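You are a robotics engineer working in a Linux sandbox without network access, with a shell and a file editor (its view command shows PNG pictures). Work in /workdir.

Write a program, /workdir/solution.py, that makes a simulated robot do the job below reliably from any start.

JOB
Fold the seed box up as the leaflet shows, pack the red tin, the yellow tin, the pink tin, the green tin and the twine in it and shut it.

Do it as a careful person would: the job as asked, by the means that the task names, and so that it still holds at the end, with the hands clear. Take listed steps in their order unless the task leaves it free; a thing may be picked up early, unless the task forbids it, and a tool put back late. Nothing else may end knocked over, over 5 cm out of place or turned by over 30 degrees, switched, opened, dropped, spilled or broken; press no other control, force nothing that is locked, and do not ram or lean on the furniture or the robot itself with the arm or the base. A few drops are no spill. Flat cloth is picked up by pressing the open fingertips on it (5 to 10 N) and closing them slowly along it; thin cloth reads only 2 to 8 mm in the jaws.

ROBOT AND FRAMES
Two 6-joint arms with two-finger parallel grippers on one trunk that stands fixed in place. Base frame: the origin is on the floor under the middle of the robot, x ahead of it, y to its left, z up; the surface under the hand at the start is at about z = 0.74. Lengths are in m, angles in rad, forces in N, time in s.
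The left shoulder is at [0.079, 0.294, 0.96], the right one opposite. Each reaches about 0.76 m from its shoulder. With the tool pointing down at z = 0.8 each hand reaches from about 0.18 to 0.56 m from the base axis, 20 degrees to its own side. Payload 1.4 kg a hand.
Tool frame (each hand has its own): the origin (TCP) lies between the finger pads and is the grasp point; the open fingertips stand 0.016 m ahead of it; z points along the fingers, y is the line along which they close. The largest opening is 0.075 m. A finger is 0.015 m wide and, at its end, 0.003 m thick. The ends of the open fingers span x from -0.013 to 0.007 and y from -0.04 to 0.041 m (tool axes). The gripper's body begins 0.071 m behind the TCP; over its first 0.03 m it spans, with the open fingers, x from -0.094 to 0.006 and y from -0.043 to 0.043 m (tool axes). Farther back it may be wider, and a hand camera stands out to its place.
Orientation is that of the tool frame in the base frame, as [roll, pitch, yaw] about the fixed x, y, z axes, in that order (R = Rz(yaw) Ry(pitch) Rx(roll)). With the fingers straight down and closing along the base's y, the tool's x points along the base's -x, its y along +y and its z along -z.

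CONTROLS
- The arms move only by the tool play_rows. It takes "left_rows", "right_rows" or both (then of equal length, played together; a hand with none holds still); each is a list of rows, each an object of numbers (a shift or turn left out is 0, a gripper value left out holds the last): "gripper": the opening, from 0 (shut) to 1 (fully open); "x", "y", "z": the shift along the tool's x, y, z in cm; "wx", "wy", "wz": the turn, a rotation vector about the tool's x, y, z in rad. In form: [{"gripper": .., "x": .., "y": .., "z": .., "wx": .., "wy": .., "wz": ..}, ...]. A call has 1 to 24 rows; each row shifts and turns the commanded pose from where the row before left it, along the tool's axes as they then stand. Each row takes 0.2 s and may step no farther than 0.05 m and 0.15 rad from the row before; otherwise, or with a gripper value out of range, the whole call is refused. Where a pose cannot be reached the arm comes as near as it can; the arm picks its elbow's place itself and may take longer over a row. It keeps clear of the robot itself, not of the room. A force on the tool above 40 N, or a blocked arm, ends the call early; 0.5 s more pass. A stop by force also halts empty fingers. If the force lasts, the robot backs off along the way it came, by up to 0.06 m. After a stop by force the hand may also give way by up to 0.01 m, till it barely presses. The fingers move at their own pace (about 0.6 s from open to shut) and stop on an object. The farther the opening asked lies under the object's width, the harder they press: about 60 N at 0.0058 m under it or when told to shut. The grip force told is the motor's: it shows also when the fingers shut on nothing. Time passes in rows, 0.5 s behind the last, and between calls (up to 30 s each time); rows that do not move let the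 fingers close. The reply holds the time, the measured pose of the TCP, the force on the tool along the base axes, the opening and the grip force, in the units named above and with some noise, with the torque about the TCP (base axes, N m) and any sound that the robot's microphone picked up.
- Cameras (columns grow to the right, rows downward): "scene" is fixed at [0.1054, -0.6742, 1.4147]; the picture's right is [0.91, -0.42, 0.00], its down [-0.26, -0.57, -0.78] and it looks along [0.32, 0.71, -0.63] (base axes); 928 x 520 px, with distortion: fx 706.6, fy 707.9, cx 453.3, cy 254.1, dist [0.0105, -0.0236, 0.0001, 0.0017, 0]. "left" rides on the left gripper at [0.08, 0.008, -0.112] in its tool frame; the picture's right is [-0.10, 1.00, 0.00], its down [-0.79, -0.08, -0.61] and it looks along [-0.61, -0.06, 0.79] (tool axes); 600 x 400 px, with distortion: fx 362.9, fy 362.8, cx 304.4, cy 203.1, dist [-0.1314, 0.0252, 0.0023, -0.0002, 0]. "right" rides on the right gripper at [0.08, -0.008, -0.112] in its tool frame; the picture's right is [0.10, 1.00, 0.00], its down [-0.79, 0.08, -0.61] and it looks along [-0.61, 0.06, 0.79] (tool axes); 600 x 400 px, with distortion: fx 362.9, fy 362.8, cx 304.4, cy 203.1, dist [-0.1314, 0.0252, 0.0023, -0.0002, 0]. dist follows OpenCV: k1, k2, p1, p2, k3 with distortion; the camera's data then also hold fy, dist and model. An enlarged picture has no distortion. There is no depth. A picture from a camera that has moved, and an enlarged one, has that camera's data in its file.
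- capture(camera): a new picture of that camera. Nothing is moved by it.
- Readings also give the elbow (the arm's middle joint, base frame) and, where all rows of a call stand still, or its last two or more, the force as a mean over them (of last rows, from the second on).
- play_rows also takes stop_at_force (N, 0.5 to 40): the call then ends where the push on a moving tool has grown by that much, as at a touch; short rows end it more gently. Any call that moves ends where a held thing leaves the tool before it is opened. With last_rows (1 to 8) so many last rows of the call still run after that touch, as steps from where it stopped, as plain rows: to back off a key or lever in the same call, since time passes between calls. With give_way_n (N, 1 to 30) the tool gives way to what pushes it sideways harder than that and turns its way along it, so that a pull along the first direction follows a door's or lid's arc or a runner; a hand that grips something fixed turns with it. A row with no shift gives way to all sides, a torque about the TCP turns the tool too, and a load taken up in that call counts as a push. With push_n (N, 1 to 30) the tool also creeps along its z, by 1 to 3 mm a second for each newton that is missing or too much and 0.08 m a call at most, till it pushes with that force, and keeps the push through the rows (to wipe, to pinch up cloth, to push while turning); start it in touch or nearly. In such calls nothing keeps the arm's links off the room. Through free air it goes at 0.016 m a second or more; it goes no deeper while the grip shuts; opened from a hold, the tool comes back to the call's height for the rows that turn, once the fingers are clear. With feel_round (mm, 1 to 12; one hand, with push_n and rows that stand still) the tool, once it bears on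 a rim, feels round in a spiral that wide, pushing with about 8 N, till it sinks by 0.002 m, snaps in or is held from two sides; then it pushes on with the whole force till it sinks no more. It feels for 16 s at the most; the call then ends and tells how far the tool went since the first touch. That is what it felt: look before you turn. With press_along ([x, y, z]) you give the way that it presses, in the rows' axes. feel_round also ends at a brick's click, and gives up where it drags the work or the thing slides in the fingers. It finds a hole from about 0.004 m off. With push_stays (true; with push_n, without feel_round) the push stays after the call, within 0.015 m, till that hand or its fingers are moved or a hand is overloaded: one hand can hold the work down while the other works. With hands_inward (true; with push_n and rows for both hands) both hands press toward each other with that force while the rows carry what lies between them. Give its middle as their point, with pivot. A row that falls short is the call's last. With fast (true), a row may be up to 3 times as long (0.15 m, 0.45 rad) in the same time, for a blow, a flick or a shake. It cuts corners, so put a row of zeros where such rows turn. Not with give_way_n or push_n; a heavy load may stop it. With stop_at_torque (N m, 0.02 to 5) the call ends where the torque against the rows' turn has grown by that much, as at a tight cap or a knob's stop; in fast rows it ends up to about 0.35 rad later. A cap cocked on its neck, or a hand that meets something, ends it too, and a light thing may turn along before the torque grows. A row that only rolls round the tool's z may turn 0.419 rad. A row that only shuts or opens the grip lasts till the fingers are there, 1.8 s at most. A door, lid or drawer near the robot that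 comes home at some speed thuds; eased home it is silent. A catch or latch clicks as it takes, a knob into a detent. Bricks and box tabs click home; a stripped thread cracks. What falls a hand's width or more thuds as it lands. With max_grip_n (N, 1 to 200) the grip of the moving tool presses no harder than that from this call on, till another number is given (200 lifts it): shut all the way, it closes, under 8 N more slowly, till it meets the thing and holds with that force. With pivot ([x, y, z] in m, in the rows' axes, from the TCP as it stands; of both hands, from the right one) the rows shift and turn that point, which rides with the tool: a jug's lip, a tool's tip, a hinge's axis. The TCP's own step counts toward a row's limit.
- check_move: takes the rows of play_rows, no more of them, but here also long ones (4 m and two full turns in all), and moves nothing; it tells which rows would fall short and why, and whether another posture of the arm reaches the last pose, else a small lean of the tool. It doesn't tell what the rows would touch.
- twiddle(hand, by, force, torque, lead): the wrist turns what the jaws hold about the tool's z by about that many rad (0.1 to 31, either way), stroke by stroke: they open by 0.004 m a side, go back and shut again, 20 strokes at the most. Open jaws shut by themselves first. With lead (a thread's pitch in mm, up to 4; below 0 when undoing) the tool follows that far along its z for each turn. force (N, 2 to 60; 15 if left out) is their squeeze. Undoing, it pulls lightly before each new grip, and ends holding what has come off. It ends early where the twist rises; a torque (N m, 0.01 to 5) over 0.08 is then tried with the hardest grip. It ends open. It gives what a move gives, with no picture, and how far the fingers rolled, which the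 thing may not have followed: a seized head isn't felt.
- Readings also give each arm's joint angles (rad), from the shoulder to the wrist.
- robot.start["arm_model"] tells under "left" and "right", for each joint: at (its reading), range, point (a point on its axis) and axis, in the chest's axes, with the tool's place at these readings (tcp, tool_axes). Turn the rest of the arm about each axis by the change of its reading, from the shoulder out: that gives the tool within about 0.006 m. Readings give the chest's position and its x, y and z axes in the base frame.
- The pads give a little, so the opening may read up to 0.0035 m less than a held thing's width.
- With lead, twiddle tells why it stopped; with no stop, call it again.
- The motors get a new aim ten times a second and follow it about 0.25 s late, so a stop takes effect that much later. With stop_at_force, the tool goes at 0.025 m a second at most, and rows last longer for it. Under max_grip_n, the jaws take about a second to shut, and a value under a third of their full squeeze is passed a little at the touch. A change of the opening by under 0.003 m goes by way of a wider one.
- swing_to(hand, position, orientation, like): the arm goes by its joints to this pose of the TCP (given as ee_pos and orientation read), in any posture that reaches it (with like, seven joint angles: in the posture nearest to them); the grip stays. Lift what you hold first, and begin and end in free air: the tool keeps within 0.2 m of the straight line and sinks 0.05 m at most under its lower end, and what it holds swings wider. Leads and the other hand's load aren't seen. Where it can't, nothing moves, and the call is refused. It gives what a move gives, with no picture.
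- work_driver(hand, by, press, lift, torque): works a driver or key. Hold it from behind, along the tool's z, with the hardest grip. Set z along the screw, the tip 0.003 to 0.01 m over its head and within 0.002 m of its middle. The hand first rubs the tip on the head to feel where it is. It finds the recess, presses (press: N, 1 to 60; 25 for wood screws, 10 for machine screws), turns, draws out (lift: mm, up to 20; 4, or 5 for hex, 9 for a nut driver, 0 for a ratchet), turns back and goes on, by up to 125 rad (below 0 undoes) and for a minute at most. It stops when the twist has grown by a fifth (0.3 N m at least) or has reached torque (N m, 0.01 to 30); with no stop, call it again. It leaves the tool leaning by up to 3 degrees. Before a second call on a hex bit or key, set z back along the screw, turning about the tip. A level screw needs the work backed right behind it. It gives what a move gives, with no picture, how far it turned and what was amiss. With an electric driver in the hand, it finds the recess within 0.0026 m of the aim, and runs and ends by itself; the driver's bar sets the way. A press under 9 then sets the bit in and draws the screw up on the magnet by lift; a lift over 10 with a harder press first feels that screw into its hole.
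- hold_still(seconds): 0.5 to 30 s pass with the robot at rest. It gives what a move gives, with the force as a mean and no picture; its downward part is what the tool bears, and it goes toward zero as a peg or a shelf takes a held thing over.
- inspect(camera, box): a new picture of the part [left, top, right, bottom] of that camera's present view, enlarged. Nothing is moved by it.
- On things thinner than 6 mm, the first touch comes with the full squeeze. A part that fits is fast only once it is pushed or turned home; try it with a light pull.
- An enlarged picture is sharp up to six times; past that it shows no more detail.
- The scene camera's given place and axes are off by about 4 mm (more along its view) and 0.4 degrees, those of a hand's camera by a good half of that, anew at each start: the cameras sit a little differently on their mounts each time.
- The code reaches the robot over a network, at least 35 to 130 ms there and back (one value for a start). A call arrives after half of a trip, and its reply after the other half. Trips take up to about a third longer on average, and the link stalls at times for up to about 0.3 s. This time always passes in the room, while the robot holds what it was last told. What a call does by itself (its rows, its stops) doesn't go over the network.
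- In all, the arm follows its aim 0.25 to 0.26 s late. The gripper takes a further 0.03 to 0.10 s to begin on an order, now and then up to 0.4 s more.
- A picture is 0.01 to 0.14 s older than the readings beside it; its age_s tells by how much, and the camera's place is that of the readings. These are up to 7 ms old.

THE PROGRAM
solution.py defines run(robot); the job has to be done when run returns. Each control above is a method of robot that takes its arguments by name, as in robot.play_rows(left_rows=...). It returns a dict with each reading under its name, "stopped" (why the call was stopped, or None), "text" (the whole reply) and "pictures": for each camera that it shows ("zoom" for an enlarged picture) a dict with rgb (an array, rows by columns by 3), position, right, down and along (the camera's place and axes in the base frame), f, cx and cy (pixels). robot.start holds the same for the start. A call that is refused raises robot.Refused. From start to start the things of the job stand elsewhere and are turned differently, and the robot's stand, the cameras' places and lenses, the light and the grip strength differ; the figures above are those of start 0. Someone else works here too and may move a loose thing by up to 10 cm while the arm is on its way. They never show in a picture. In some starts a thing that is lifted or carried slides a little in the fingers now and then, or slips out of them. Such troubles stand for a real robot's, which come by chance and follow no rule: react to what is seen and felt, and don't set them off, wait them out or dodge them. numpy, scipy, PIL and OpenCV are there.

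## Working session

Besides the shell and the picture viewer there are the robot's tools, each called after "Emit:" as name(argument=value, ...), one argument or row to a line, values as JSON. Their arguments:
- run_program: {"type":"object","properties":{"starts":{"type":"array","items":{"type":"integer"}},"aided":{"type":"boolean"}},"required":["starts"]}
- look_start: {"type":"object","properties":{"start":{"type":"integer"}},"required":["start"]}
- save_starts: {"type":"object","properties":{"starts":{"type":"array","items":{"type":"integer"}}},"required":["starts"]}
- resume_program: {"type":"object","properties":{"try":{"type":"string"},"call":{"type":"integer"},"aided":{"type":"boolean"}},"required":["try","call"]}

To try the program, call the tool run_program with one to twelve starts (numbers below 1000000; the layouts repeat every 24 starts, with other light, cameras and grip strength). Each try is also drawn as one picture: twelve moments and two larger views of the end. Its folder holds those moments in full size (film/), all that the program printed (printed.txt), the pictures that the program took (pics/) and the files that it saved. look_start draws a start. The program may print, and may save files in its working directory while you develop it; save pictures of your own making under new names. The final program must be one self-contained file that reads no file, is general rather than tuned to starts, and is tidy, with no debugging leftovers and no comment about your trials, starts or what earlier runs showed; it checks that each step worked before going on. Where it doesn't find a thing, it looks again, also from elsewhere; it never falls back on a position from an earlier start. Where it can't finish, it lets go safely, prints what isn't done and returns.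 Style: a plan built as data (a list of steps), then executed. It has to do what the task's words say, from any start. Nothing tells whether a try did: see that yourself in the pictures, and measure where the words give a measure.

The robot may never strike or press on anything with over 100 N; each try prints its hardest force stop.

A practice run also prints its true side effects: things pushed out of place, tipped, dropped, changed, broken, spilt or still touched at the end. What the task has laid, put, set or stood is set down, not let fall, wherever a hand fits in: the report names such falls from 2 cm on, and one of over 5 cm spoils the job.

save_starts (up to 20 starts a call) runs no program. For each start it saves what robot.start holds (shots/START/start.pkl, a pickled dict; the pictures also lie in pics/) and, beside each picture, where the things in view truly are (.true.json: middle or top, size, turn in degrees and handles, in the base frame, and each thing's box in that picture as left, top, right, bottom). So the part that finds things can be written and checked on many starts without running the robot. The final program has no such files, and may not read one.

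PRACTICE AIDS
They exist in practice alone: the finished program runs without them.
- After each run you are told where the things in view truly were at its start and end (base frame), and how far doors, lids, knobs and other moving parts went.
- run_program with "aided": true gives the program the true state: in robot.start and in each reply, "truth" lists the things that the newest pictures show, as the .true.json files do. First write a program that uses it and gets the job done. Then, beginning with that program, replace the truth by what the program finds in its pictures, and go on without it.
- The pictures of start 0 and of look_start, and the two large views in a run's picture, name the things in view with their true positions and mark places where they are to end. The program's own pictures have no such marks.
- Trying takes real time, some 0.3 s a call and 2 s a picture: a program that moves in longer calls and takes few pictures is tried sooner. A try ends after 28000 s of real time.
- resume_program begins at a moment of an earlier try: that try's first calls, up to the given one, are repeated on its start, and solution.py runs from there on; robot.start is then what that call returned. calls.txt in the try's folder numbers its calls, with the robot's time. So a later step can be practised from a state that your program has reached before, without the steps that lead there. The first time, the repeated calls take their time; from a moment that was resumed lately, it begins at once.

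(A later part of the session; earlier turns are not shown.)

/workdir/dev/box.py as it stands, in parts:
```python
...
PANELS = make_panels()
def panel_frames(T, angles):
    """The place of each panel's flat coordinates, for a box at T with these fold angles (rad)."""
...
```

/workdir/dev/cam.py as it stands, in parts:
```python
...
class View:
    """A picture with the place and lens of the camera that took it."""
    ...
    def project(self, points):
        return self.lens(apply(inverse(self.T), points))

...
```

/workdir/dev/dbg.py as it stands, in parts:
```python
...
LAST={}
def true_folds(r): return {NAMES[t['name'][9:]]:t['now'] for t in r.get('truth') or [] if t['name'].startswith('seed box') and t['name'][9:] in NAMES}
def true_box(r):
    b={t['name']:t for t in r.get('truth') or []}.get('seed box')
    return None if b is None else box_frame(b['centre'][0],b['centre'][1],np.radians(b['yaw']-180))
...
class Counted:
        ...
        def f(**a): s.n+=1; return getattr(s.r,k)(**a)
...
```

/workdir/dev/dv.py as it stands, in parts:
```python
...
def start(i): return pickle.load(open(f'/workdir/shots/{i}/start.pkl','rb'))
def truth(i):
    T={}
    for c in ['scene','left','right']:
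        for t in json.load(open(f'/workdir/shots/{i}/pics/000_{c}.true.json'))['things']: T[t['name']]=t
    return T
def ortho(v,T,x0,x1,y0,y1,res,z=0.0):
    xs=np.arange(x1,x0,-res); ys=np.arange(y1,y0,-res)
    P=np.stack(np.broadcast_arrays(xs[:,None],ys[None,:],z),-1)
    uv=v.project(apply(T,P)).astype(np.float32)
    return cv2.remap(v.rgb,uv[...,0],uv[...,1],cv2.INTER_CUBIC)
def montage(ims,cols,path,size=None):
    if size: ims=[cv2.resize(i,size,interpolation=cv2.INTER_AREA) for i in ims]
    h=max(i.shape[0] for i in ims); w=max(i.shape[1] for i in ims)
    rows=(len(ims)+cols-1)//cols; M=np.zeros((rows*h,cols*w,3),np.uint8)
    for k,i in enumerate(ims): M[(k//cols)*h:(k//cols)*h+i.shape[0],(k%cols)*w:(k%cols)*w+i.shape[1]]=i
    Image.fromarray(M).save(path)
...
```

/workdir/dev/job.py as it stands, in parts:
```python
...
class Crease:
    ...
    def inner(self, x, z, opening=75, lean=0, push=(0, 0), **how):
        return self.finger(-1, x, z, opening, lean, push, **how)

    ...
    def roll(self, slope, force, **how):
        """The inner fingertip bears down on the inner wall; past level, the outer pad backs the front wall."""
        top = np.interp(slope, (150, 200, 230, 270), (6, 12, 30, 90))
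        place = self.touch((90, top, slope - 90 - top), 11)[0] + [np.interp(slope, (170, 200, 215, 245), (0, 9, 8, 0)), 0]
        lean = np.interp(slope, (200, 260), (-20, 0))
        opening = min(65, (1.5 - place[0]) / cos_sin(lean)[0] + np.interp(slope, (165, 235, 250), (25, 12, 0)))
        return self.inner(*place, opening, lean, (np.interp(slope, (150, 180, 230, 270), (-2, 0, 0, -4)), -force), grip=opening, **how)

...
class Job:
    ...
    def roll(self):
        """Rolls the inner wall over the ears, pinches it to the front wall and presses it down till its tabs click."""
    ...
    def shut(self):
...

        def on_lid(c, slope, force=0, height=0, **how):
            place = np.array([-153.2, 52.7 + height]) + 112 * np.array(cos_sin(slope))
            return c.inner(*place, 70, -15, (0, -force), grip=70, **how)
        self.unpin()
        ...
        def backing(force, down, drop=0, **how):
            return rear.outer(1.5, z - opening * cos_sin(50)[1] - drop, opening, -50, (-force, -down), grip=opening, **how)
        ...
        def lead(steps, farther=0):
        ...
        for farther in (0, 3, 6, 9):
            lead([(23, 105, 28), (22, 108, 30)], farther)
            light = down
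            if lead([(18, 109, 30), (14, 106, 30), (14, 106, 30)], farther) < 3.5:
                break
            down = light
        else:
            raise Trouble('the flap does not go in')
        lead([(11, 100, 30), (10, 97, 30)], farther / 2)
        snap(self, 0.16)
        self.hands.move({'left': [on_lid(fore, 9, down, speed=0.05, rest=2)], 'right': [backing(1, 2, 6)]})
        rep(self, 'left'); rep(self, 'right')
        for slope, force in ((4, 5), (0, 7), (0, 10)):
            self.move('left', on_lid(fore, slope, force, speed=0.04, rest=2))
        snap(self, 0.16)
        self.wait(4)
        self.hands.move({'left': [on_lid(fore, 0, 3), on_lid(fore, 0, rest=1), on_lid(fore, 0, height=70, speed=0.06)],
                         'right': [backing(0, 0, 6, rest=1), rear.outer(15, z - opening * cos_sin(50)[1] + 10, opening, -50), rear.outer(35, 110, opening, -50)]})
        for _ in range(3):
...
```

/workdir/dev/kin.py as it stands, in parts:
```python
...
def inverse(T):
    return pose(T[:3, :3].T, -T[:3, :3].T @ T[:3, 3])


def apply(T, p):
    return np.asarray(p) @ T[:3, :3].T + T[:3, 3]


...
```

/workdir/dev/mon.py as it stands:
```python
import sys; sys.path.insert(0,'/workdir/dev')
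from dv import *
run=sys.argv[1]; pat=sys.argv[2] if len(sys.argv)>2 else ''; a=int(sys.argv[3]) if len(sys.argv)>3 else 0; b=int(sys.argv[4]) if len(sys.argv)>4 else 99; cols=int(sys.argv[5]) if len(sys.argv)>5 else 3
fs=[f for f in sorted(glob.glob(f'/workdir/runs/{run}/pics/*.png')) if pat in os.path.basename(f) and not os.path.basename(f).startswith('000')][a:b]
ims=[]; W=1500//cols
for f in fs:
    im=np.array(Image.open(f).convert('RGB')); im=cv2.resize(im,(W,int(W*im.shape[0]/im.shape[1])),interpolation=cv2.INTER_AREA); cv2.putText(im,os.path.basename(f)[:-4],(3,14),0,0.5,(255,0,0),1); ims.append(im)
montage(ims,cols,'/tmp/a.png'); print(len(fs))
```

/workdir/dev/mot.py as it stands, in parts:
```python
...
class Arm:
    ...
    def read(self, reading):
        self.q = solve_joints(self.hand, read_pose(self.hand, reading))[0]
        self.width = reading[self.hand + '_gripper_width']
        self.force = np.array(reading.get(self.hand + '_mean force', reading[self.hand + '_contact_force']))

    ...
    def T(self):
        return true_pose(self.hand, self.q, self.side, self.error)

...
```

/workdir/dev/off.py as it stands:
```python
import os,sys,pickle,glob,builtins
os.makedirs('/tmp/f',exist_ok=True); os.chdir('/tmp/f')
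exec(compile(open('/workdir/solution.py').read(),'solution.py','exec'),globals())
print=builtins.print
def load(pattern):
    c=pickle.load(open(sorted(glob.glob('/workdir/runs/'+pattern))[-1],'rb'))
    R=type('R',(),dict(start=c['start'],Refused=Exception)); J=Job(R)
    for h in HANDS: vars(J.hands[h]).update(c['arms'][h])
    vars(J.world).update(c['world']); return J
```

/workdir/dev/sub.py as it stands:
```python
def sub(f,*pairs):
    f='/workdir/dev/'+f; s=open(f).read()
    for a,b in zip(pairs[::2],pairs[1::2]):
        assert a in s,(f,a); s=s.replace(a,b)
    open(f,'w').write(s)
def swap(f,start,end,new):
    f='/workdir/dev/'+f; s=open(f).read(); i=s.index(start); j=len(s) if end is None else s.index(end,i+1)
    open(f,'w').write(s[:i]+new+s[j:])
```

```bash
cd /workdir; A=1 F='\[919' N=70 dev/lg 052 5 | grep -v "^.93.. R .*| $"; python3 dev/mon.py 052_start5 zoom 0 9 2
```

```text
## 5
[919] R 1 -54 85 e 1 1 6 w56.0/0 n 0 4 -4 | lid=35
[920] R 1 -48 77 e 1 -1 1 w56.2/1 n 0 3 -6 | lid=48
[921] R 1 -47 76 e 1 -2 -1 w56.2/1 n 0 2 -6 | lid=50
[924] L 3 61 175 e 3 0 0 w38.2/0 n 0 0 -0 | 
look 
[925] R 1 -80 37 e 1 -2 -2 w47.4/2 n 0 1 -5 | lid=52
[926] L 2 60 144 e 2 0 2 w38.2/0 n 0 0 -1 | 
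[929] L 1 69 106 e 1 0 -0 w38.2/0 n 0 0 -1 | flap=69 lid=60
[930] L -1 69 93 e -1 1 -2 w38.0/0 n 0 -1 -1 | box 370 87 1 flap=73 lid=64
[932] L -1 63 86 e -1 3 -1 w38.0/1 n 0 -2 -2 | box 370 85 1 flap=86 lid=66
[933] L -1 59 80 e -1 2 -1 w38.0/1 n 0 -3 -2 | box 369 83 1 flap=94 lid=69
[934] L -2 56 77 e -2 0 -1 w38.2/1 n 0 -3 -2 | flap=100 back=89
[935] L -2 55 68 e -2 -2 -0 w38.2/1 n 0 -3 -2 | box 369 84 1 flap=104 lid=73
[936] L -2 55 61 e -2 -5 2 w38.3/3 n 0 -3 -2 | flap=106 lid=77
[937] L -2 55 61 e -2 -5 2 w38.3/2 n 0 -3 -3 | 
[938] L -2 57 51 e -2 -6 -0 w38.6/3 n 0 -2 -2 | flap=102 lid=82
[939] L -2 58 51 e -2 -7 2 w38.6/4 n 0 -2 -2 | back=88
[941] L 0 29 72 e 0 -5 2 w70.4/0 n 0 1 -2 | box 370 117 2 flap=93 back=86 lid=79
[941] R 1 -81 30 e 1 -2 -3 w47.1/0 n 0 1 -1 | 
[943] L 1 31 71 e 1 -4 10 w70.4/0 n 0 -1 -9 | 
[944] L 1 31 70 e 1 -4 18 w70.3/0 n 1 -2 -15 | 
[945] L 1 31 68 e 1 -5 16 w69.8/0 n 0 -2 -17 | lid=80
look box 370 118 2
look 
look 
-- call 570 t 979 cpu 1
4
```

View /tmp/a.png

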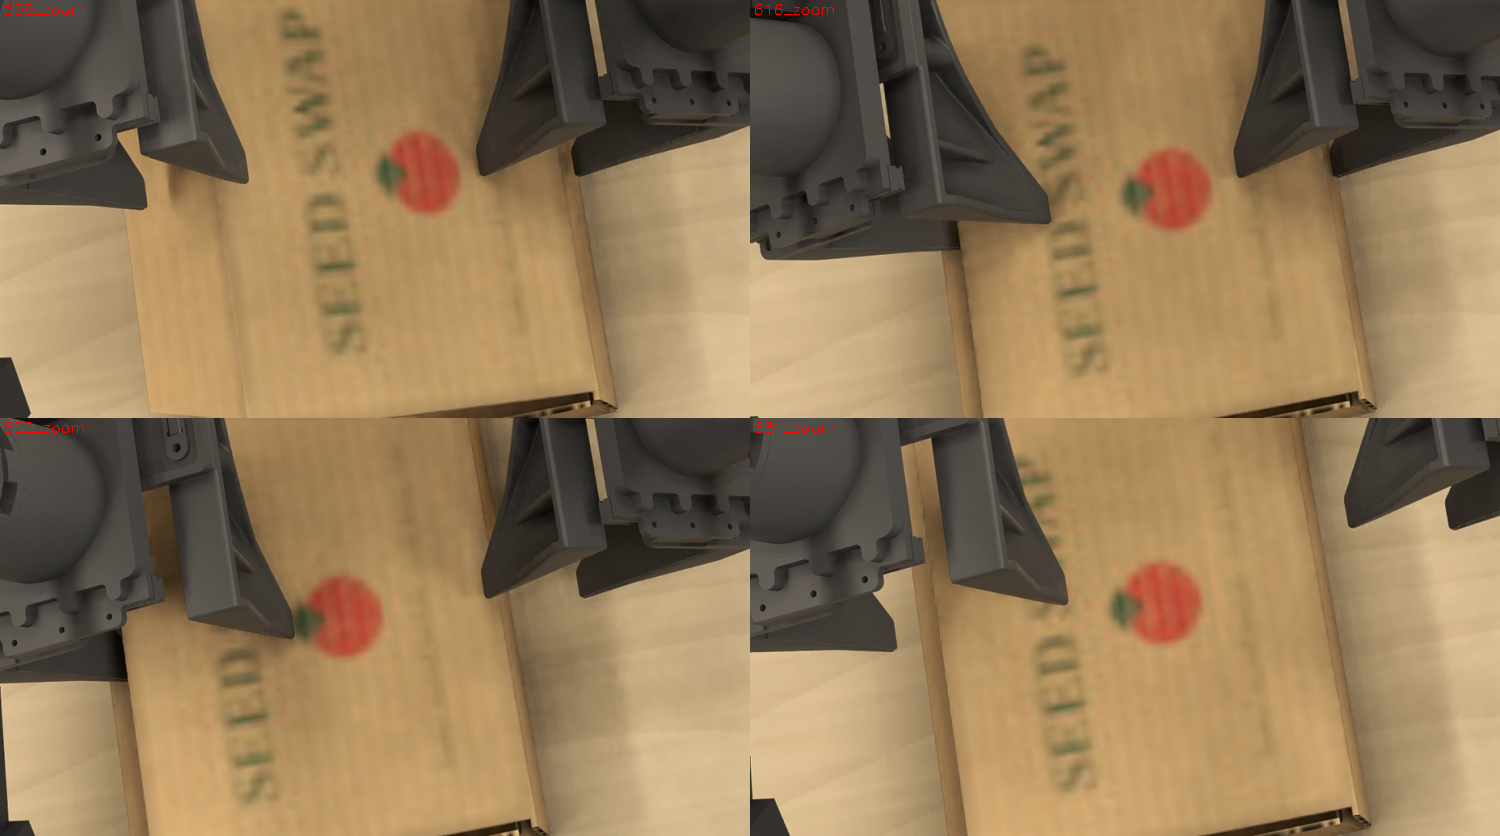

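```bash
cd /workdir; cat > /tmp/e.py <<'EOF'
import sys; sys.path.insert(0,'/workdir/dev')
from sub import *
sub('job.py',"def on_lid(c, slope, force=0, height=0, **how):","def on_lid(c, slope, force=0, opening=70, lean=8, height=0, **how):",
"return c.inner(*place, 70, -15, (0, -force), grip=70, **how)","return c.inner(*place, opening, -lean, (0, -force), grip=opening, **how)",
"np.array([-153.2, 52.7 + height]) + 112 *","np.array([-153.2, 52.7 + height]) + 110 *",
"lead([(11, 100, 30), (10, 97, 30)], farther / 2)","lead([(12, 101, 27)], farther / 2)",
"{'left': [on_lid(fore, 9, down, speed=0.05, rest=2)], 'right': [backing(1, 2, 6)]}","{'left': [on_lid(fore, 11, down, 38, 12, speed=0.08), on_lid(fore, 11, down, 44, -5, speed=0.08), on_lid(fore, 9, down, 70, -5, rest=2)], 'right': [backing(1, 2, 6)]}")
EOF
python3 /tmp/e.py; dev/mk d1
```

```text
(no output)
```

Emit:
resume_program(
  try="048_start5",
  call=521,
  aided=true,
)

```text
start 5: the program ran to its end; ended at 978 s after 47 calls; force stops 0; side effects: none; picture: runs/053_start5/film.png
truly, at the start (base frame, m): seed box middle [0.358, 0.067, 0.741], turned 172.0 degrees; red tin middle [0.574, -0.141, 0.755], turned 143.0 degrees; seed box inside top [0.357, 0.065, 0.743], turned 172.0 degrees; yellow tin middle [0.582, -0.076, 0.755], turned 160.0 degrees; pink tin middle [0.59, -0.01, 0.755], turned 177.0 degrees; green tin middle [0.598, 0.055, 0.755], turned -166.0 degrees; twine middle [0.606, 0.121, 0.756], turned 83.0 degrees; seed box front wall middle [0.371, 0.168, 0.741], turned to -0.0 degrees (shut 90.0, open 0.0); seed box wall top middle [0.375, 0.197, 0.741], turned to -0.0 degrees (shut 90.0, open 0.0); seed box inner wall middle [0.379, 0.225, 0.741],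 turned to -0.0 degrees (shut 90.0, open 0.0); seed box right front ear middle [0.25, 0.185, 0.741], turned to -0.0 degrees (shut 90.0, open 0.0); red sock middle [0.314, -0.519, 0.767]; seed box left front ear middle [0.492, 0.153, 0.741], turned to -0.0 degrees (shut 90.0, open 0.0); seed box right side middle [0.237, 0.083, 0.741], turned to 0.0 degrees (shut 90.0, open 0.0); dark wooden tray middle [0.378, -0.515, 0.76], turned -90.0 degrees; seed box left side middle [0.479, 0.051, 0.741], turned to 0.0 degrees (shut 90.0, open 0.0)
truly, at the end (base frame, m): seed box middle [0.368, 0.099, 0.741], turned -179.0 degrees; red tin middle [0.574, -0.141, 0.755], turned 143.0 degrees; seed box inside top [0.368, 0.097, 0.743], turned -179.0 degrees; yellow tin middle [0.582, -0.076, 0.755], turned 160.0 degrees; pink tin middle [0.59, -0.01, 0.755], turned 177.0 degrees; green tin middle [0.598, 0.055, 0.755], turned -166.0 degrees; twine middle [0.606, 0.121, 0.756], turned 83.0 degrees; seed box wall top middle [0.367, 0.173, 0.793], turned to 86.7 degrees (shut 90.0, open 0.0); seed box inner wall middle [0.367, 0.169, 0.768], turned to 92.5 degrees (shut 90.0, open 0.0); seed box lid middle [0.369, 0.092, 0.789], turned to 94.9 degrees (shut 90.0, open 0.0); seed box front wall middle [0.367, 0.176, 0.767], turned to 89.4 degrees (shut 90.0, open 0.0); seed box lid flap middle [0.367, 0.164, 0.765], turned to 84.9 degrees (shut 90.0, open 0.0); seed box back wall middle [0.37, 0.021, 0.767], turned to 87.7 degrees (shut 90.0, open 0.0); seed box right back ear middle [0.302, 0.024, 0.767], turned to 89.6 degrees (shut 90.0, open 0.0); seed box left lid wing middle [0.459, 0.096, 0.77], turned to 95.6 degrees (shut 90.0, open 0.0); seed box right lid wing middle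 [0.279, 0.092, 0.77], turned to 96.9 degrees (shut 90.0, open 0.0)
truly, parts that move: seed box front wall turns from 90 (shut) to 0 (open) degrees: -0 at the start, -0 to 90.3 on the way, 89.4 at the end; seed box wall top turns from 90 (shut) to 0 (open) degrees: -0 at the start, -0 to 87.5 on the way, 86.7 at the end; seed box inner wall turns from 90 (shut) to 0 (open) degrees: -0 at the start, -0 to 92.5 on the way, 92.5 at the end; seed box right front ear turns from 90 (shut) to 0 (open) degrees: -0 at the start, -0 to -0 on the way, -0 at the end; seed box left front ear turns from 90 (shut) to 0 (open) degrees: -0 at the start, -0 to 90.6 on the way, 89.6 at the end; seed box right side turns from 90 (shut) to 0 (open) degrees: 0 at the start, 0 to 89.1 on the way, 89.1 at the end; seed box left side turns from 90 (shut) to 0 (open) degrees: 0 at the start, 0 to 89.1 on the way, 89.1 at the end; seed box left back ear turns from 90 (shut) to 0 (open) degrees: 89.6 at the start, 89.4 to 90.4 on the way, 89.6 at the end
```

```bash
cd /workdir; A=1 F='\[919' N=70 dev/lg 053 5 | grep -v "^.93.. R .*| $"; python3 dev/mon.py 053_start5 zoom 0 9 2
```

```text
## 5
[919] R 1 -54 85 e 1 1 6 w56.1/0 n 0 4 -4 | lid=34
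[920] R 1 -47 77 e 1 0 2 w56.2/1 n 0 2 -6 | lid=49
[921] R 1 -47 76 e 1 -2 -1 w56.2/1 n 0 2 -6 | 
[924] L 2 63 172 e 2 1 -2 w38.0/0 n 0 0 1 | lid=50
look 
[925] R 1 -80 37 e 1 -2 -2 w48.0/1 n 0 2 -5 | lid=52
[926] L 1 61 142 e 1 1 -0 w38.0/0 n 0 0 0 | 
[928] L 1 69 107 e 1 0 0 w38.1/0 n 0 -1 -2 | flap=70 lid=60
[930] L 0 70 94 e 0 2 -1 w38.1/0 n 0 -1 -2 | box 370 85 1 lid=64
[931] L -1 62 86 e -1 1 -1 w38.1/1 n 0 -2 -2 | box 370 83 1 flap=85 lid=66
[932] L 0 58 80 e 0 1 -1 w38.1/0 n 0 -3 -2 | flap=95 lid=68
[933] L 0 56 76 e 0 0 -2 w38.4/0 n 0 -3 -1 | flap=100
[934] L 0 55 70 e 0 -3 1 w38.5/1 n 0 -3 -2 | flap=104 lid=72
[935] L 0 56 61 e 0 -4 2 w38.5/2 n 0 -3 -2 | back=89 lid=76
[936] L 0 56 61 e 0 -4 2 w38.5/1 n 0 -3 -3 | 
[937] L 0 58 53 e 0 -5 -1 w38.4/2 n 0 -3 -2 | flap=99 lid=82
[940] L 1 27 68 e 1 -5 -2 w69.9/0 n 0 1 -1 | box 370 93 1 back=87 flap=92 lid=84
[940] R 0 -82 28 e 0 -4 -5 w48.0/0 n 0 2 -1 | 
[941] L 0 36 53 e 0 3 -8 w69.9/0 n 0 1 -1 | box 368 99 1 flap=88 lid=92
[943] L 0 37 47 e 0 3 -6 w70.2/0 n 0 0 -4 | back=88 flap=86 lid=94
[944] L 0 37 46 e 0 4 -6 w70.2/0 n 0 0 -7 | 
look 
look 
look 
-- call 568 t 978 cpu 1
4
```

```bash
cd /workdir; for d in runs/0[2-5]*; do n=$(ls $d/v*.pkl 2>/dev/null | wc -l); [ $n -gt 0 ] && echo -n "$(basename $d):$n "; done; cat dev/dv.py; cat > /tmp/t.py <<'EOF'
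exec(open('/workdir/dev/off.py').read())
sys.path.insert(0,'/workdir/dev')
from dv import montage
def loadv(p):
    d=pickle.load(open(p,'rb')); v=object.__new__(View); vars(v).update(d['view']); return v,d
ims=[]
for p in sorted(glob.glob('/workdir/runs/024_start5/v*.pkl'))[::2]+sorted(glob.glob('/workdir/runs/046_start5/v*.pkl'))[::2]:
    v,d=loadv(p); im=v.rgb.copy(); f={**d['fold'],**d['true_fold']}; B=d['true_box'] if d['true_box'] is not None else d['box']
    for n,F in panel_frames(B,{k:np.radians(a) for k,a in f.items()}).items():
        o=PANELS[n][3]
        for a,b in zip(o,np.roll(o,-1,0)):
            P=apply(F,np.c_[np.linspace(a,b,8),np.zeros(8)])
            for u,z in zip(v.project(P),apply(inverse(v.T),P)[:,2]):
                if z>0.02 and abs(u).max()<2000: cv2.circle(im,(int(u[0]),int(u[1])),2,(255,0,0),-1)
    cv2.putText(im,p[14:],(3,18),0,0.7,(0,0,255),2); ims.append(cv2.resize(im,(390,260),interpolation=cv2.INTER_AREA))
print(len(ims)); montage(ims[:16],4,'/tmp/a.png')
EOF
python3 /tmp/t.py
```

```text
020_start5:2 022_start5:4 023_start5:2 024_start5:16 025_start5:8 026_start5:1 027_start5:4 028_start5:5 029_start5:4 030_start5:6 031_start5:1 032_start5:1 033_start5:2 034_start5:1 036_start5:1 038_start5:17 040_start5:15 041_start5:1 042_start5:20 043_start5:14 044_start5:1 045_start5:1 046_start5:16 047_start5:1 048_start5:8 049_start5:5 050_start5:5 051_start5:5 052_start5:5 053_start5:5 import sys,os,json,pickle,glob
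D='/workdir/dev/'
def load(*names,g=None):
    for n in names: exec(compile(open(D+n+'.py').read(),n+'.py','exec'),g)
load('kin','cam',g=globals())
from PIL import Image
np.set_printoptions(precision=4,suppress=True,linewidth=170)
def pic(path):
    d=json.load(open(path[:-4]+'.json')); d['rgb']=np.array(Image.open(path).convert('RGB')); return d
def start(i): return pickle.load(open(f'/workdir/shots/{i}/start.pkl','rb'))
def truth(i):
    T={}
    for c in ['scene','left','right']:
        for t in json.load(open(f'/workdir/shots/{i}/pics/000_{c}.true.json'))['things']: T[t['name']]=t
    return T
def ortho(v,T,x0,x1,y0,y1,res,z=0.0):
    xs=np.arange(x1,x0,-res); ys=np.arange(y1,y0,-res)
    P=np.stack(np.broadcast_arrays(xs[:,None],ys[None,:],z),-1)
    uv=v.project(apply(T,P)).astype(np.float32)
    return cv2.remap(v.rgb,uv[...,0],uv[...,1],cv2.INTER_CUBIC)
def montage(ims,cols,path,size=None):
    if size: ims=[cv2.resize(i,size,interpolation=cv2.INTER_AREA) for i in ims]
    h=max(i.shape[0] for i in ims); w=max(i.shape[1] for i in ims)
    rows=(len(ims)+cols-1)//cols; M=np.zeros((rows*h,cols*w,3),np.uint8)
    for k,i in enumerate(ims): M[(k//cols)*h:(k//cols)*h+i.shape[0],(k%cols)*w:(k%cols)*w+i.shape[1]]=i
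    Image.fromarray(M).save(path)
def scatter(series,w=320,h=240,title=''):
    im=np.full((h,w,3),255,np.uint8); X=np.concatenate([s[0] for s in series]); Y=np.concatenate([s[1] for s in series])
    x0,x1,y0,y1=X.min(),X.max()+1e-9,Y.min(),Y.max()+1e-9
    f=lambda x,y:(int(10+(x-x0)/(x1-x0)*(w-20)),int(h-10-(y-y0)/(y1-y0)*(h-30)))
    cv2.line(im,f(x0,0),f(x1,0),(180,180,180)); cv2.line(im,f(0,y0),f(0,y1),(180,180,180))
    for s,c in zip(series,[(255,0,0),(0,0,255),(0,150,0),(200,120,0),(0,0,0),(150,0,150)]*5):
        for x,y in zip(*s): cv2.circle(im,f(x,y),2,c,-1)
    cv2.putText(im,f'{title} x {x0:.3g}..{x1:.3g} y {y0:.3g}..{y1:.3g}',(3,12),0,0.4,(0,0,0)); cv2.rectangle(im,(0,0),(w-1,h-1),(0,0,0))
    return im
16
```

View /tmp/a.png

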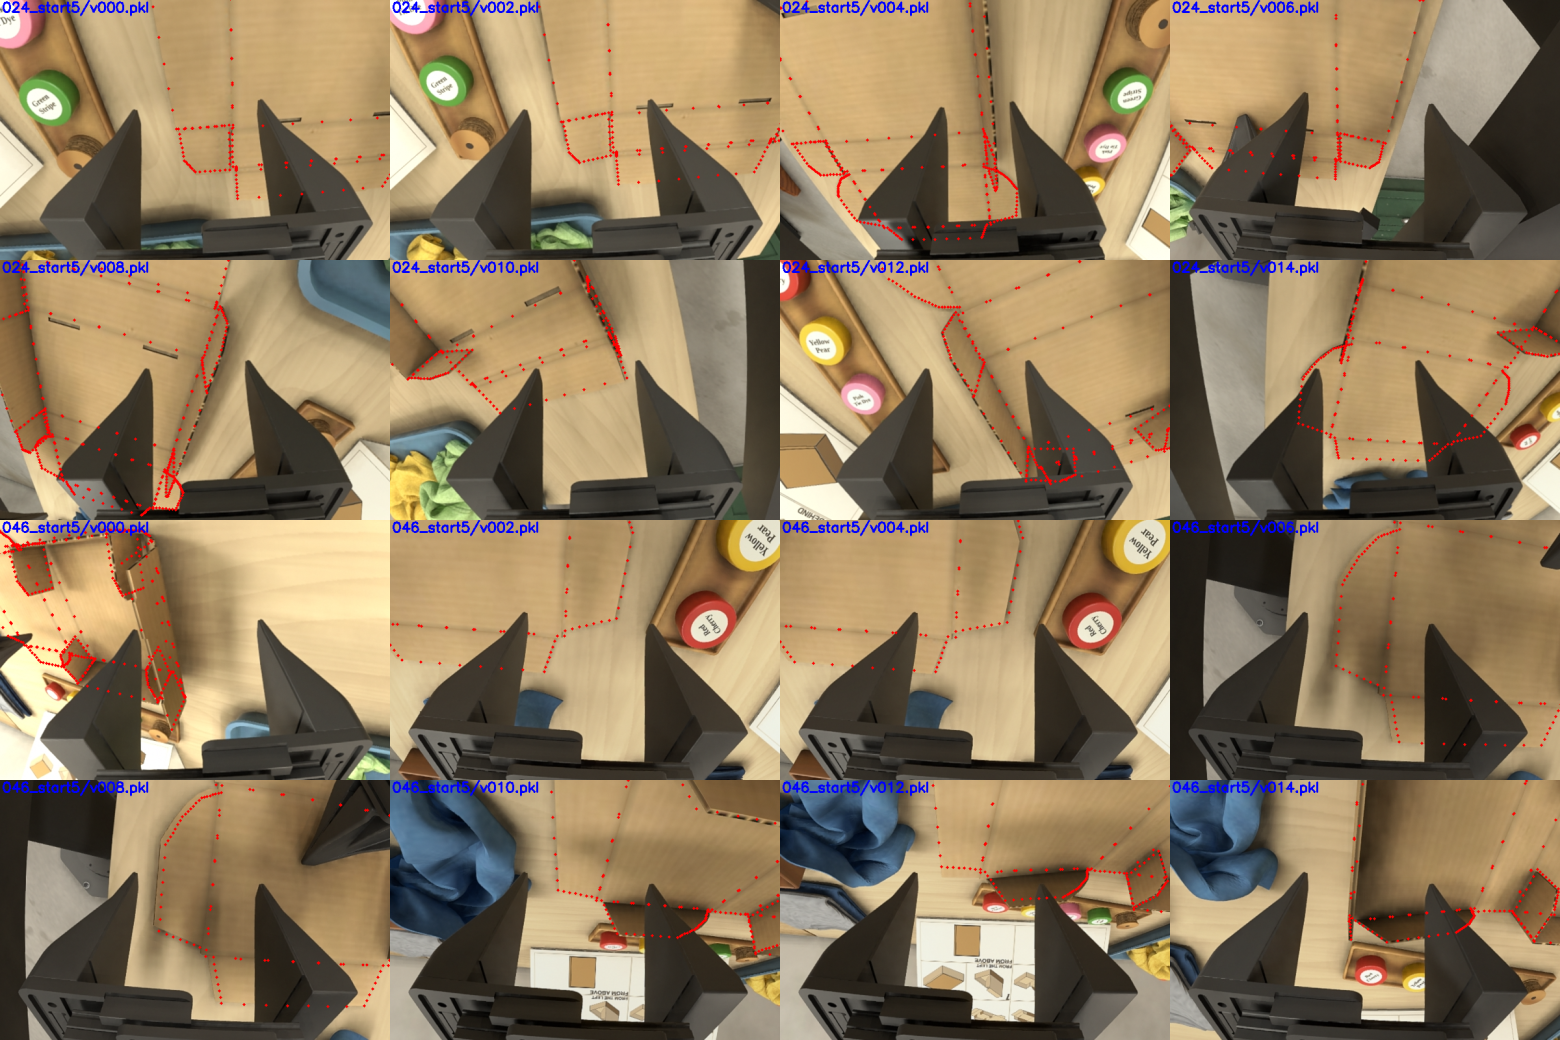

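```bash
cd /workdir; cat > /tmp/t.py <<'EOF'
import sys; sys.path.insert(0,'/workdir/dev')
from dv import *
ims=[]
for i in range(12):
    s=start(i); v=View(s['pictures']['scene']); print(i,v.T[:3,3],v.T[:3,2],v.f,v.size); ims.append(v.rgb)
montage(ims,3,'/tmp/a.png',(520,292))
EOF
python3 /tmp/t.py; cat runs/053_start5/pics/*zoom.json | head -c 700
```

```text
0 [ 0.1054 -0.6742  1.4147] [ 0.3248  0.7075 -0.6276] [706.6 707.9] [928 520]
1 [-0.1959 -0.5757  1.862 ] [ 0.4102  0.4954 -0.7657] [706.6 707.9] [928 520]
2 [ 0.293  -0.6408  1.5434] [ 0.228   0.5935 -0.7719] [592.6 593.6] [928 520]
3 [-0.0096 -0.6795  1.365 ] [ 0.386   0.7029 -0.5974] [647.  648.1] [928 520]
4 [0.2773 0.8229 1.3762] [ 0.2327 -0.7256 -0.6475] [548.4 549.4] [928 520]
5 [ 0.1735 -0.1139  1.7516] [ 0.229  -0.0432 -0.9725] [544.1 545.1] [928 520]
6 [0.0692 0.7493 1.3852] [ 0.3829 -0.7049 -0.5971] [669.  670.2] [928 520]
7 [-0.013  -1.2053  1.9633] [ 0.2476  0.7004 -0.6694] [706.6 707.9] [928 520]
8 [ 0.0534 -0.4787  1.6658] [ 0.4038  0.4941 -0.7699] [706.6 707.9] [928 520]
9 [0.1046 0.6731 1.5413] [ 0.2797 -0.5572 -0.7819] [528. 529.] [928 520]
10 [0.3917 0.7612 1.3778] [ 0.0922 -0.7891 -0.6073] [600.6 601.7] [928 520]
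11 [0.1202 0.6552 1.4562] [ 0.3226 -0.6767 -0.6618] [659.5 660.7] [928 520]
{"position": [0.1735, -0.1139, 1.7516], "right": [-0.1855, -0.9826, 0.0], "down": [-0.9556, 0.1804, -0.2331], "along": [0.229, -0.0432, -0.9725], "f": 2944.4, "cx": 1167.0, "cy": 32.9, "age_s": 0.114}{"position": [0.1735, -0.1139, 1.7516], "right": [-0.1855, -0.9826, 0.0], "down": [-0.9556, 0.1804, -0.2331], "along": [0.229, -0.0432, -0.9725], "f": 2944.4, "cx": 1167.0, "cy": 32.9, "age_s": 0.116}{"position": [0.1735, -0.1139, 1.7516], "right": [-0.1855, -0.9826, 0.0], "down": [-0.9556, 0.1804, -0.2331], "along": [0.229, -0.0432, -0.9725], "f": 2944.4, "cx": 1167.0, "cy": 32.9, "age_s": 0.1}{"position": [0.1735, -0.1139, 1.7516], "right": [-0.1855, -0.9826, 0.0], "down": [-0.9556, 0.1804, -0
```

View /tmp/a.png

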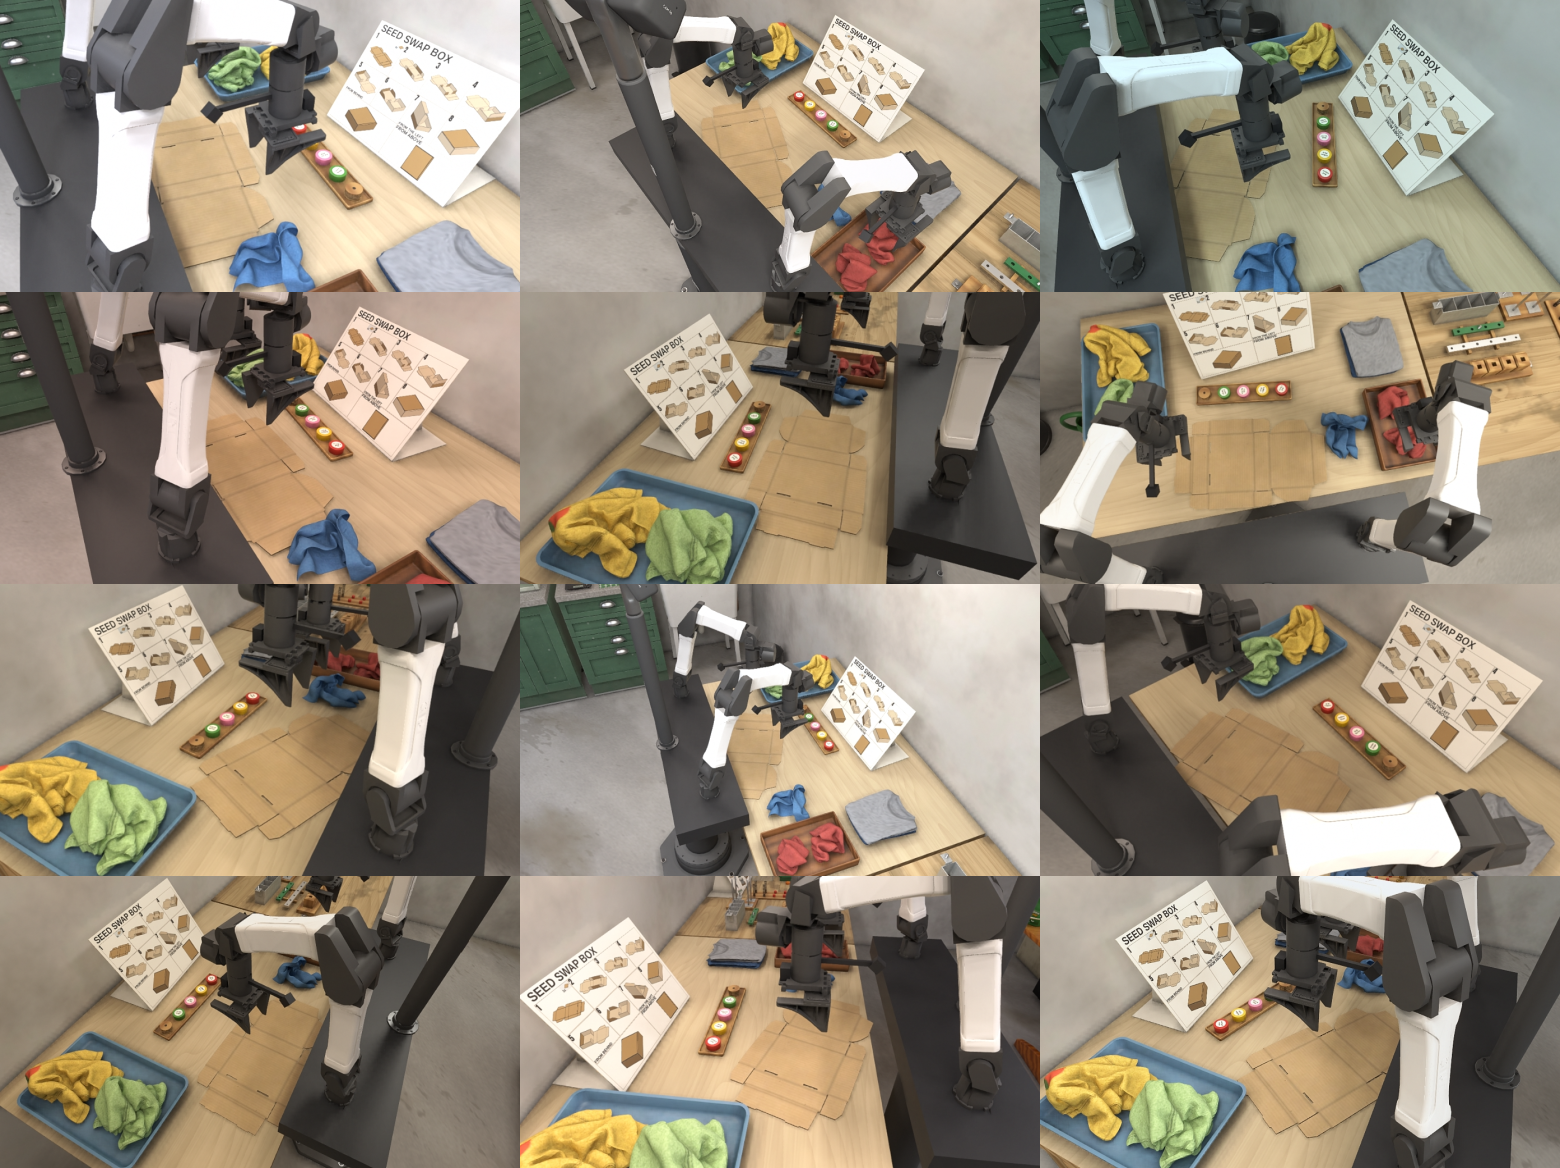

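```bash
cd /workdir; cat > /tmp/t.py <<'EOF'
exec(open('/workdir/dev/off.py').read())
sys.path.insert(0,'/workdir/dev')
from dv import montage
def loadv(p):
    d=pickle.load(open(p,'rb')); v=object.__new__(View); vars(v).update(d['view']); return v,d
ims=[]
for p in ['046_start5/v000','046_start5/v001','053_start5/v001','053_start5/v004','024_start5/v009','043_start5/v012']:
    v,d=loadv('/workdir/runs/'+p+'.pkl'); ims.append(cv2.resize(v.rgb,(780,520),interpolation=cv2.INTER_CUBIC))
montage(ims,2,'/tmp/a.png')
EOF
python3 /tmp/t.py
```

```text
(no output)
```

View /tmp/a.png

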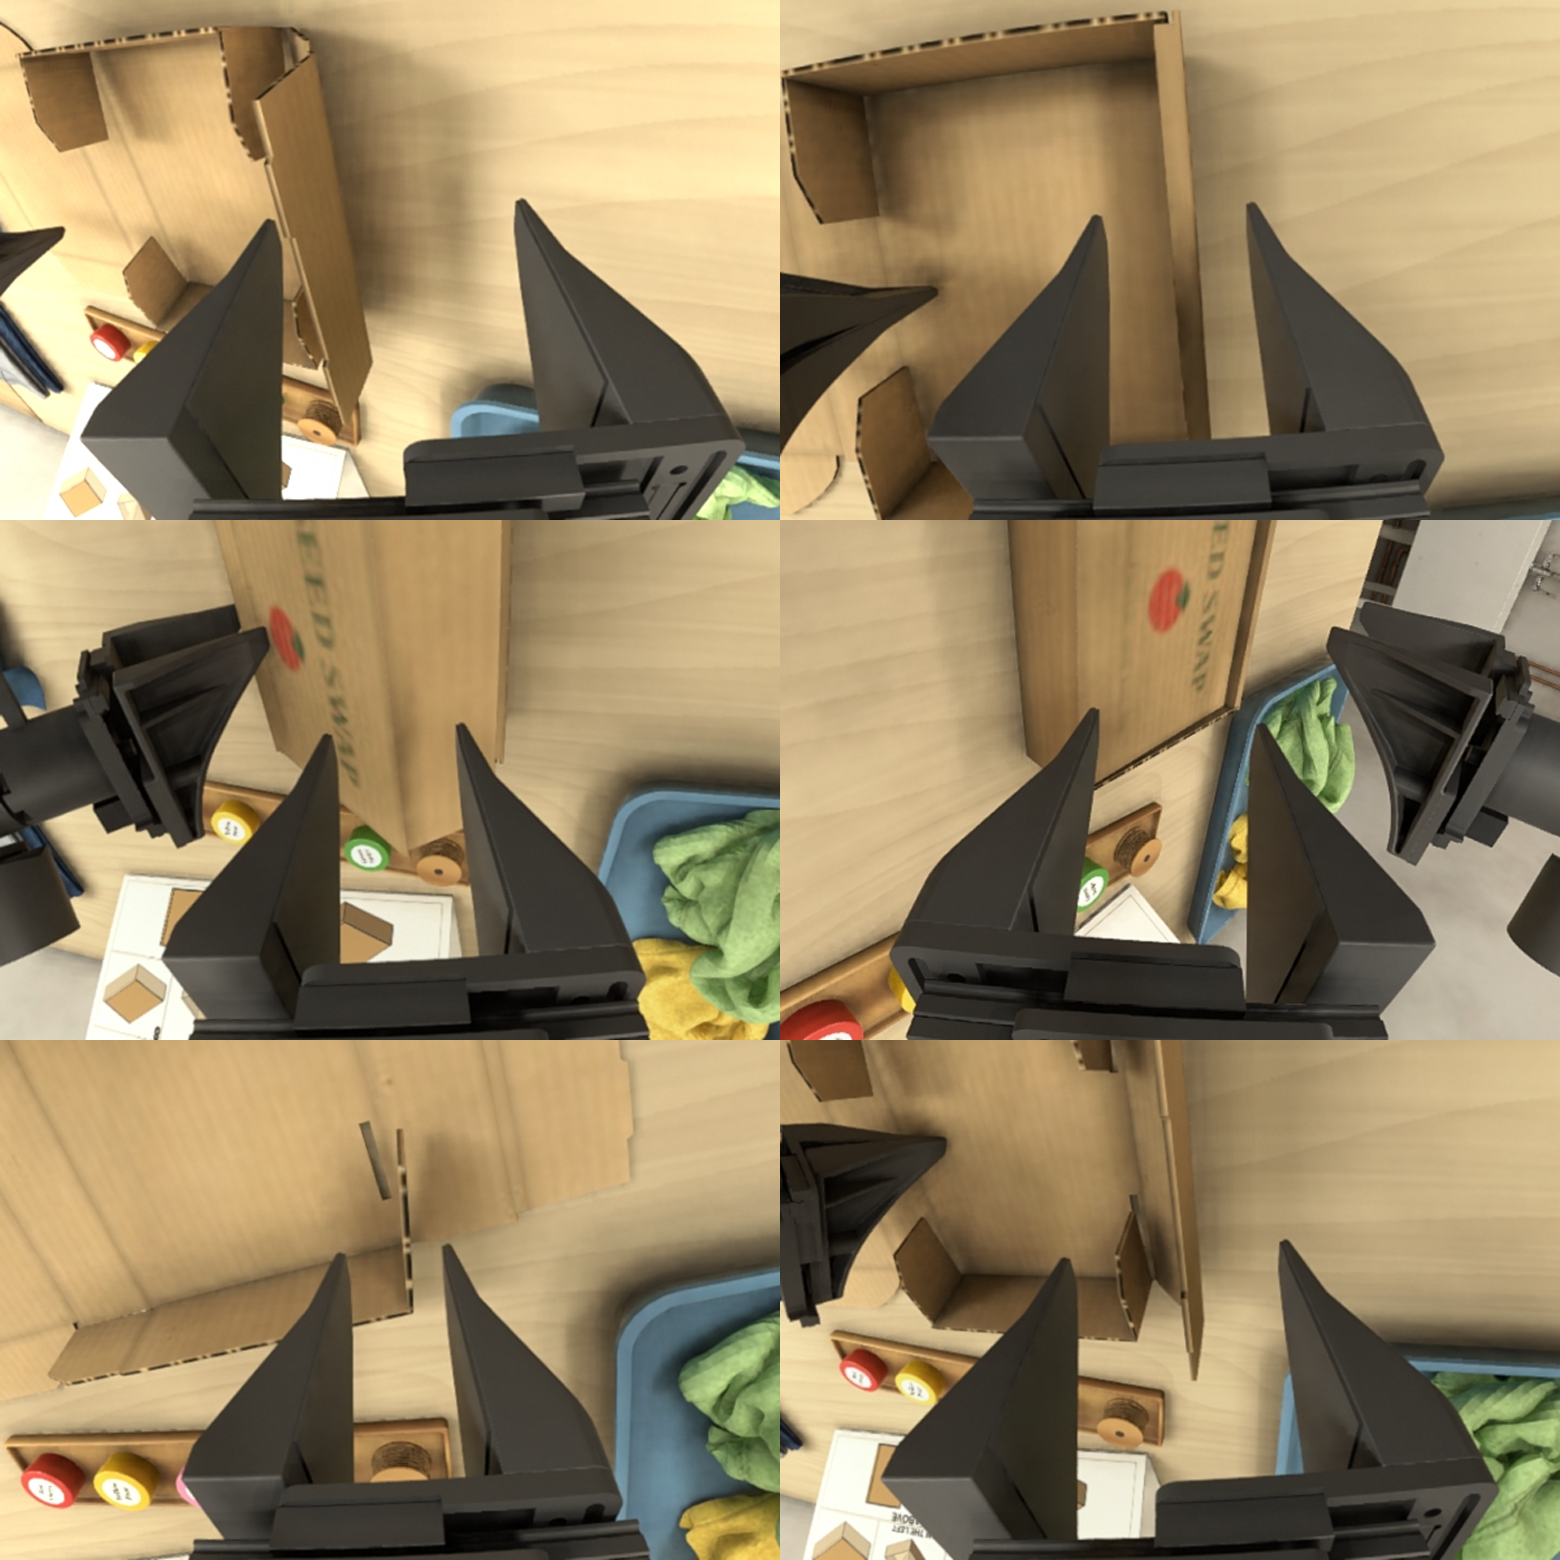

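```bash
cd /workdir; cat > /tmp/t.py <<'EOF'
import sys; sys.path.insert(0,'/workdir/dev')
from dv import *
ims=[]
for i in range(12):
    s=start(i); v=View(s['pictures']['scene']); T=truth(i)
    print(i,[tuple(np.round(T[n]['centre'][:2],2).tolist()) for n in('red tin','green tin','twine') if n in T],[(k,t.get('centre'),t.get('size'),t.get('yaw')) for k,t in T.items() if 'seed box' not in k and 'tin' not in k and k!='twine'])
    ims.append(ortho(v,np.eye(4),0.1,0.9,-0.5,0.6,0.0022,0.76))
montage(ims,3,'/tmp/a.png')
EOF
python3 /tmp/t.py
```

```text
0 [(0.6, 0.08), (0.59, -0.11), (0.59, -0.18)] [('hand towel', [0.34, -0.266, 0.76], None, None)]
1 [(0.62, 0.26), (0.62, 0.06), (0.61, -0.0)] [('red sock', [0.397, -0.365, 0.765], None, None), ('dark wooden tray', [0.328, -0.365, 0.76], [0.2, 0.28, 0.04], -90.0)]
2 [(0.56, -0.18), (0.64, 0.0), (0.66, 0.06)] []
3 [(0.55, -0.13), (0.58, 0.07), (0.58, 0.14)] []
4 [(0.57, 0.27), (0.59, 0.07), (0.59, 0.0)] [('red sock', [0.397, -0.365, 0.765], None, None), ('dark wooden tray', [0.328, -0.365, 0.76], [0.2, 0.28, 0.04], -90.0), ('hand towel', [0.34, -0.166, 0.76], None, None)]
5 [(0.57, -0.14), (0.6, 0.06), (0.61, 0.12)] [('red sock', [0.314, -0.519, 0.767], None, None), ('dark wooden tray', [0.378, -0.515, 0.76], [0.2, 0.28, 0.04], -90.0)]
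6 [(0.55, -0.12), (0.56, 0.08), (0.57, 0.15)] [('hand towel', [0.34, -0.267, 0.76], None, None)]
7 [(0.6, -0.14), (0.6, 0.06), (0.59, 0.12)] []
8 [(0.65, 0.1), (0.64, -0.1), (0.64, -0.17)] [('red sock', [0.314, -0.519, 0.767], None, None)]
9 [(0.62, 0.01), (0.63, 0.2), (0.64, 0.27)] [('red sock', [0.397, -0.365, 0.765], None, None), ('dark wooden tray', [0.328, -0.365, 0.76], [0.2, 0.28, 0.04], -90.0)]
10 [(0.64, 0.1), (0.63, -0.1), (0.63, -0.17)] [('hand towel', [0.39, -0.267, 0.76], None, None)]
11 [(0.64, 0.04), (0.58, -0.15), (0.56, -0.22)] [('hand towel', [0.34, -0.367, 0.76], None, None)]
```

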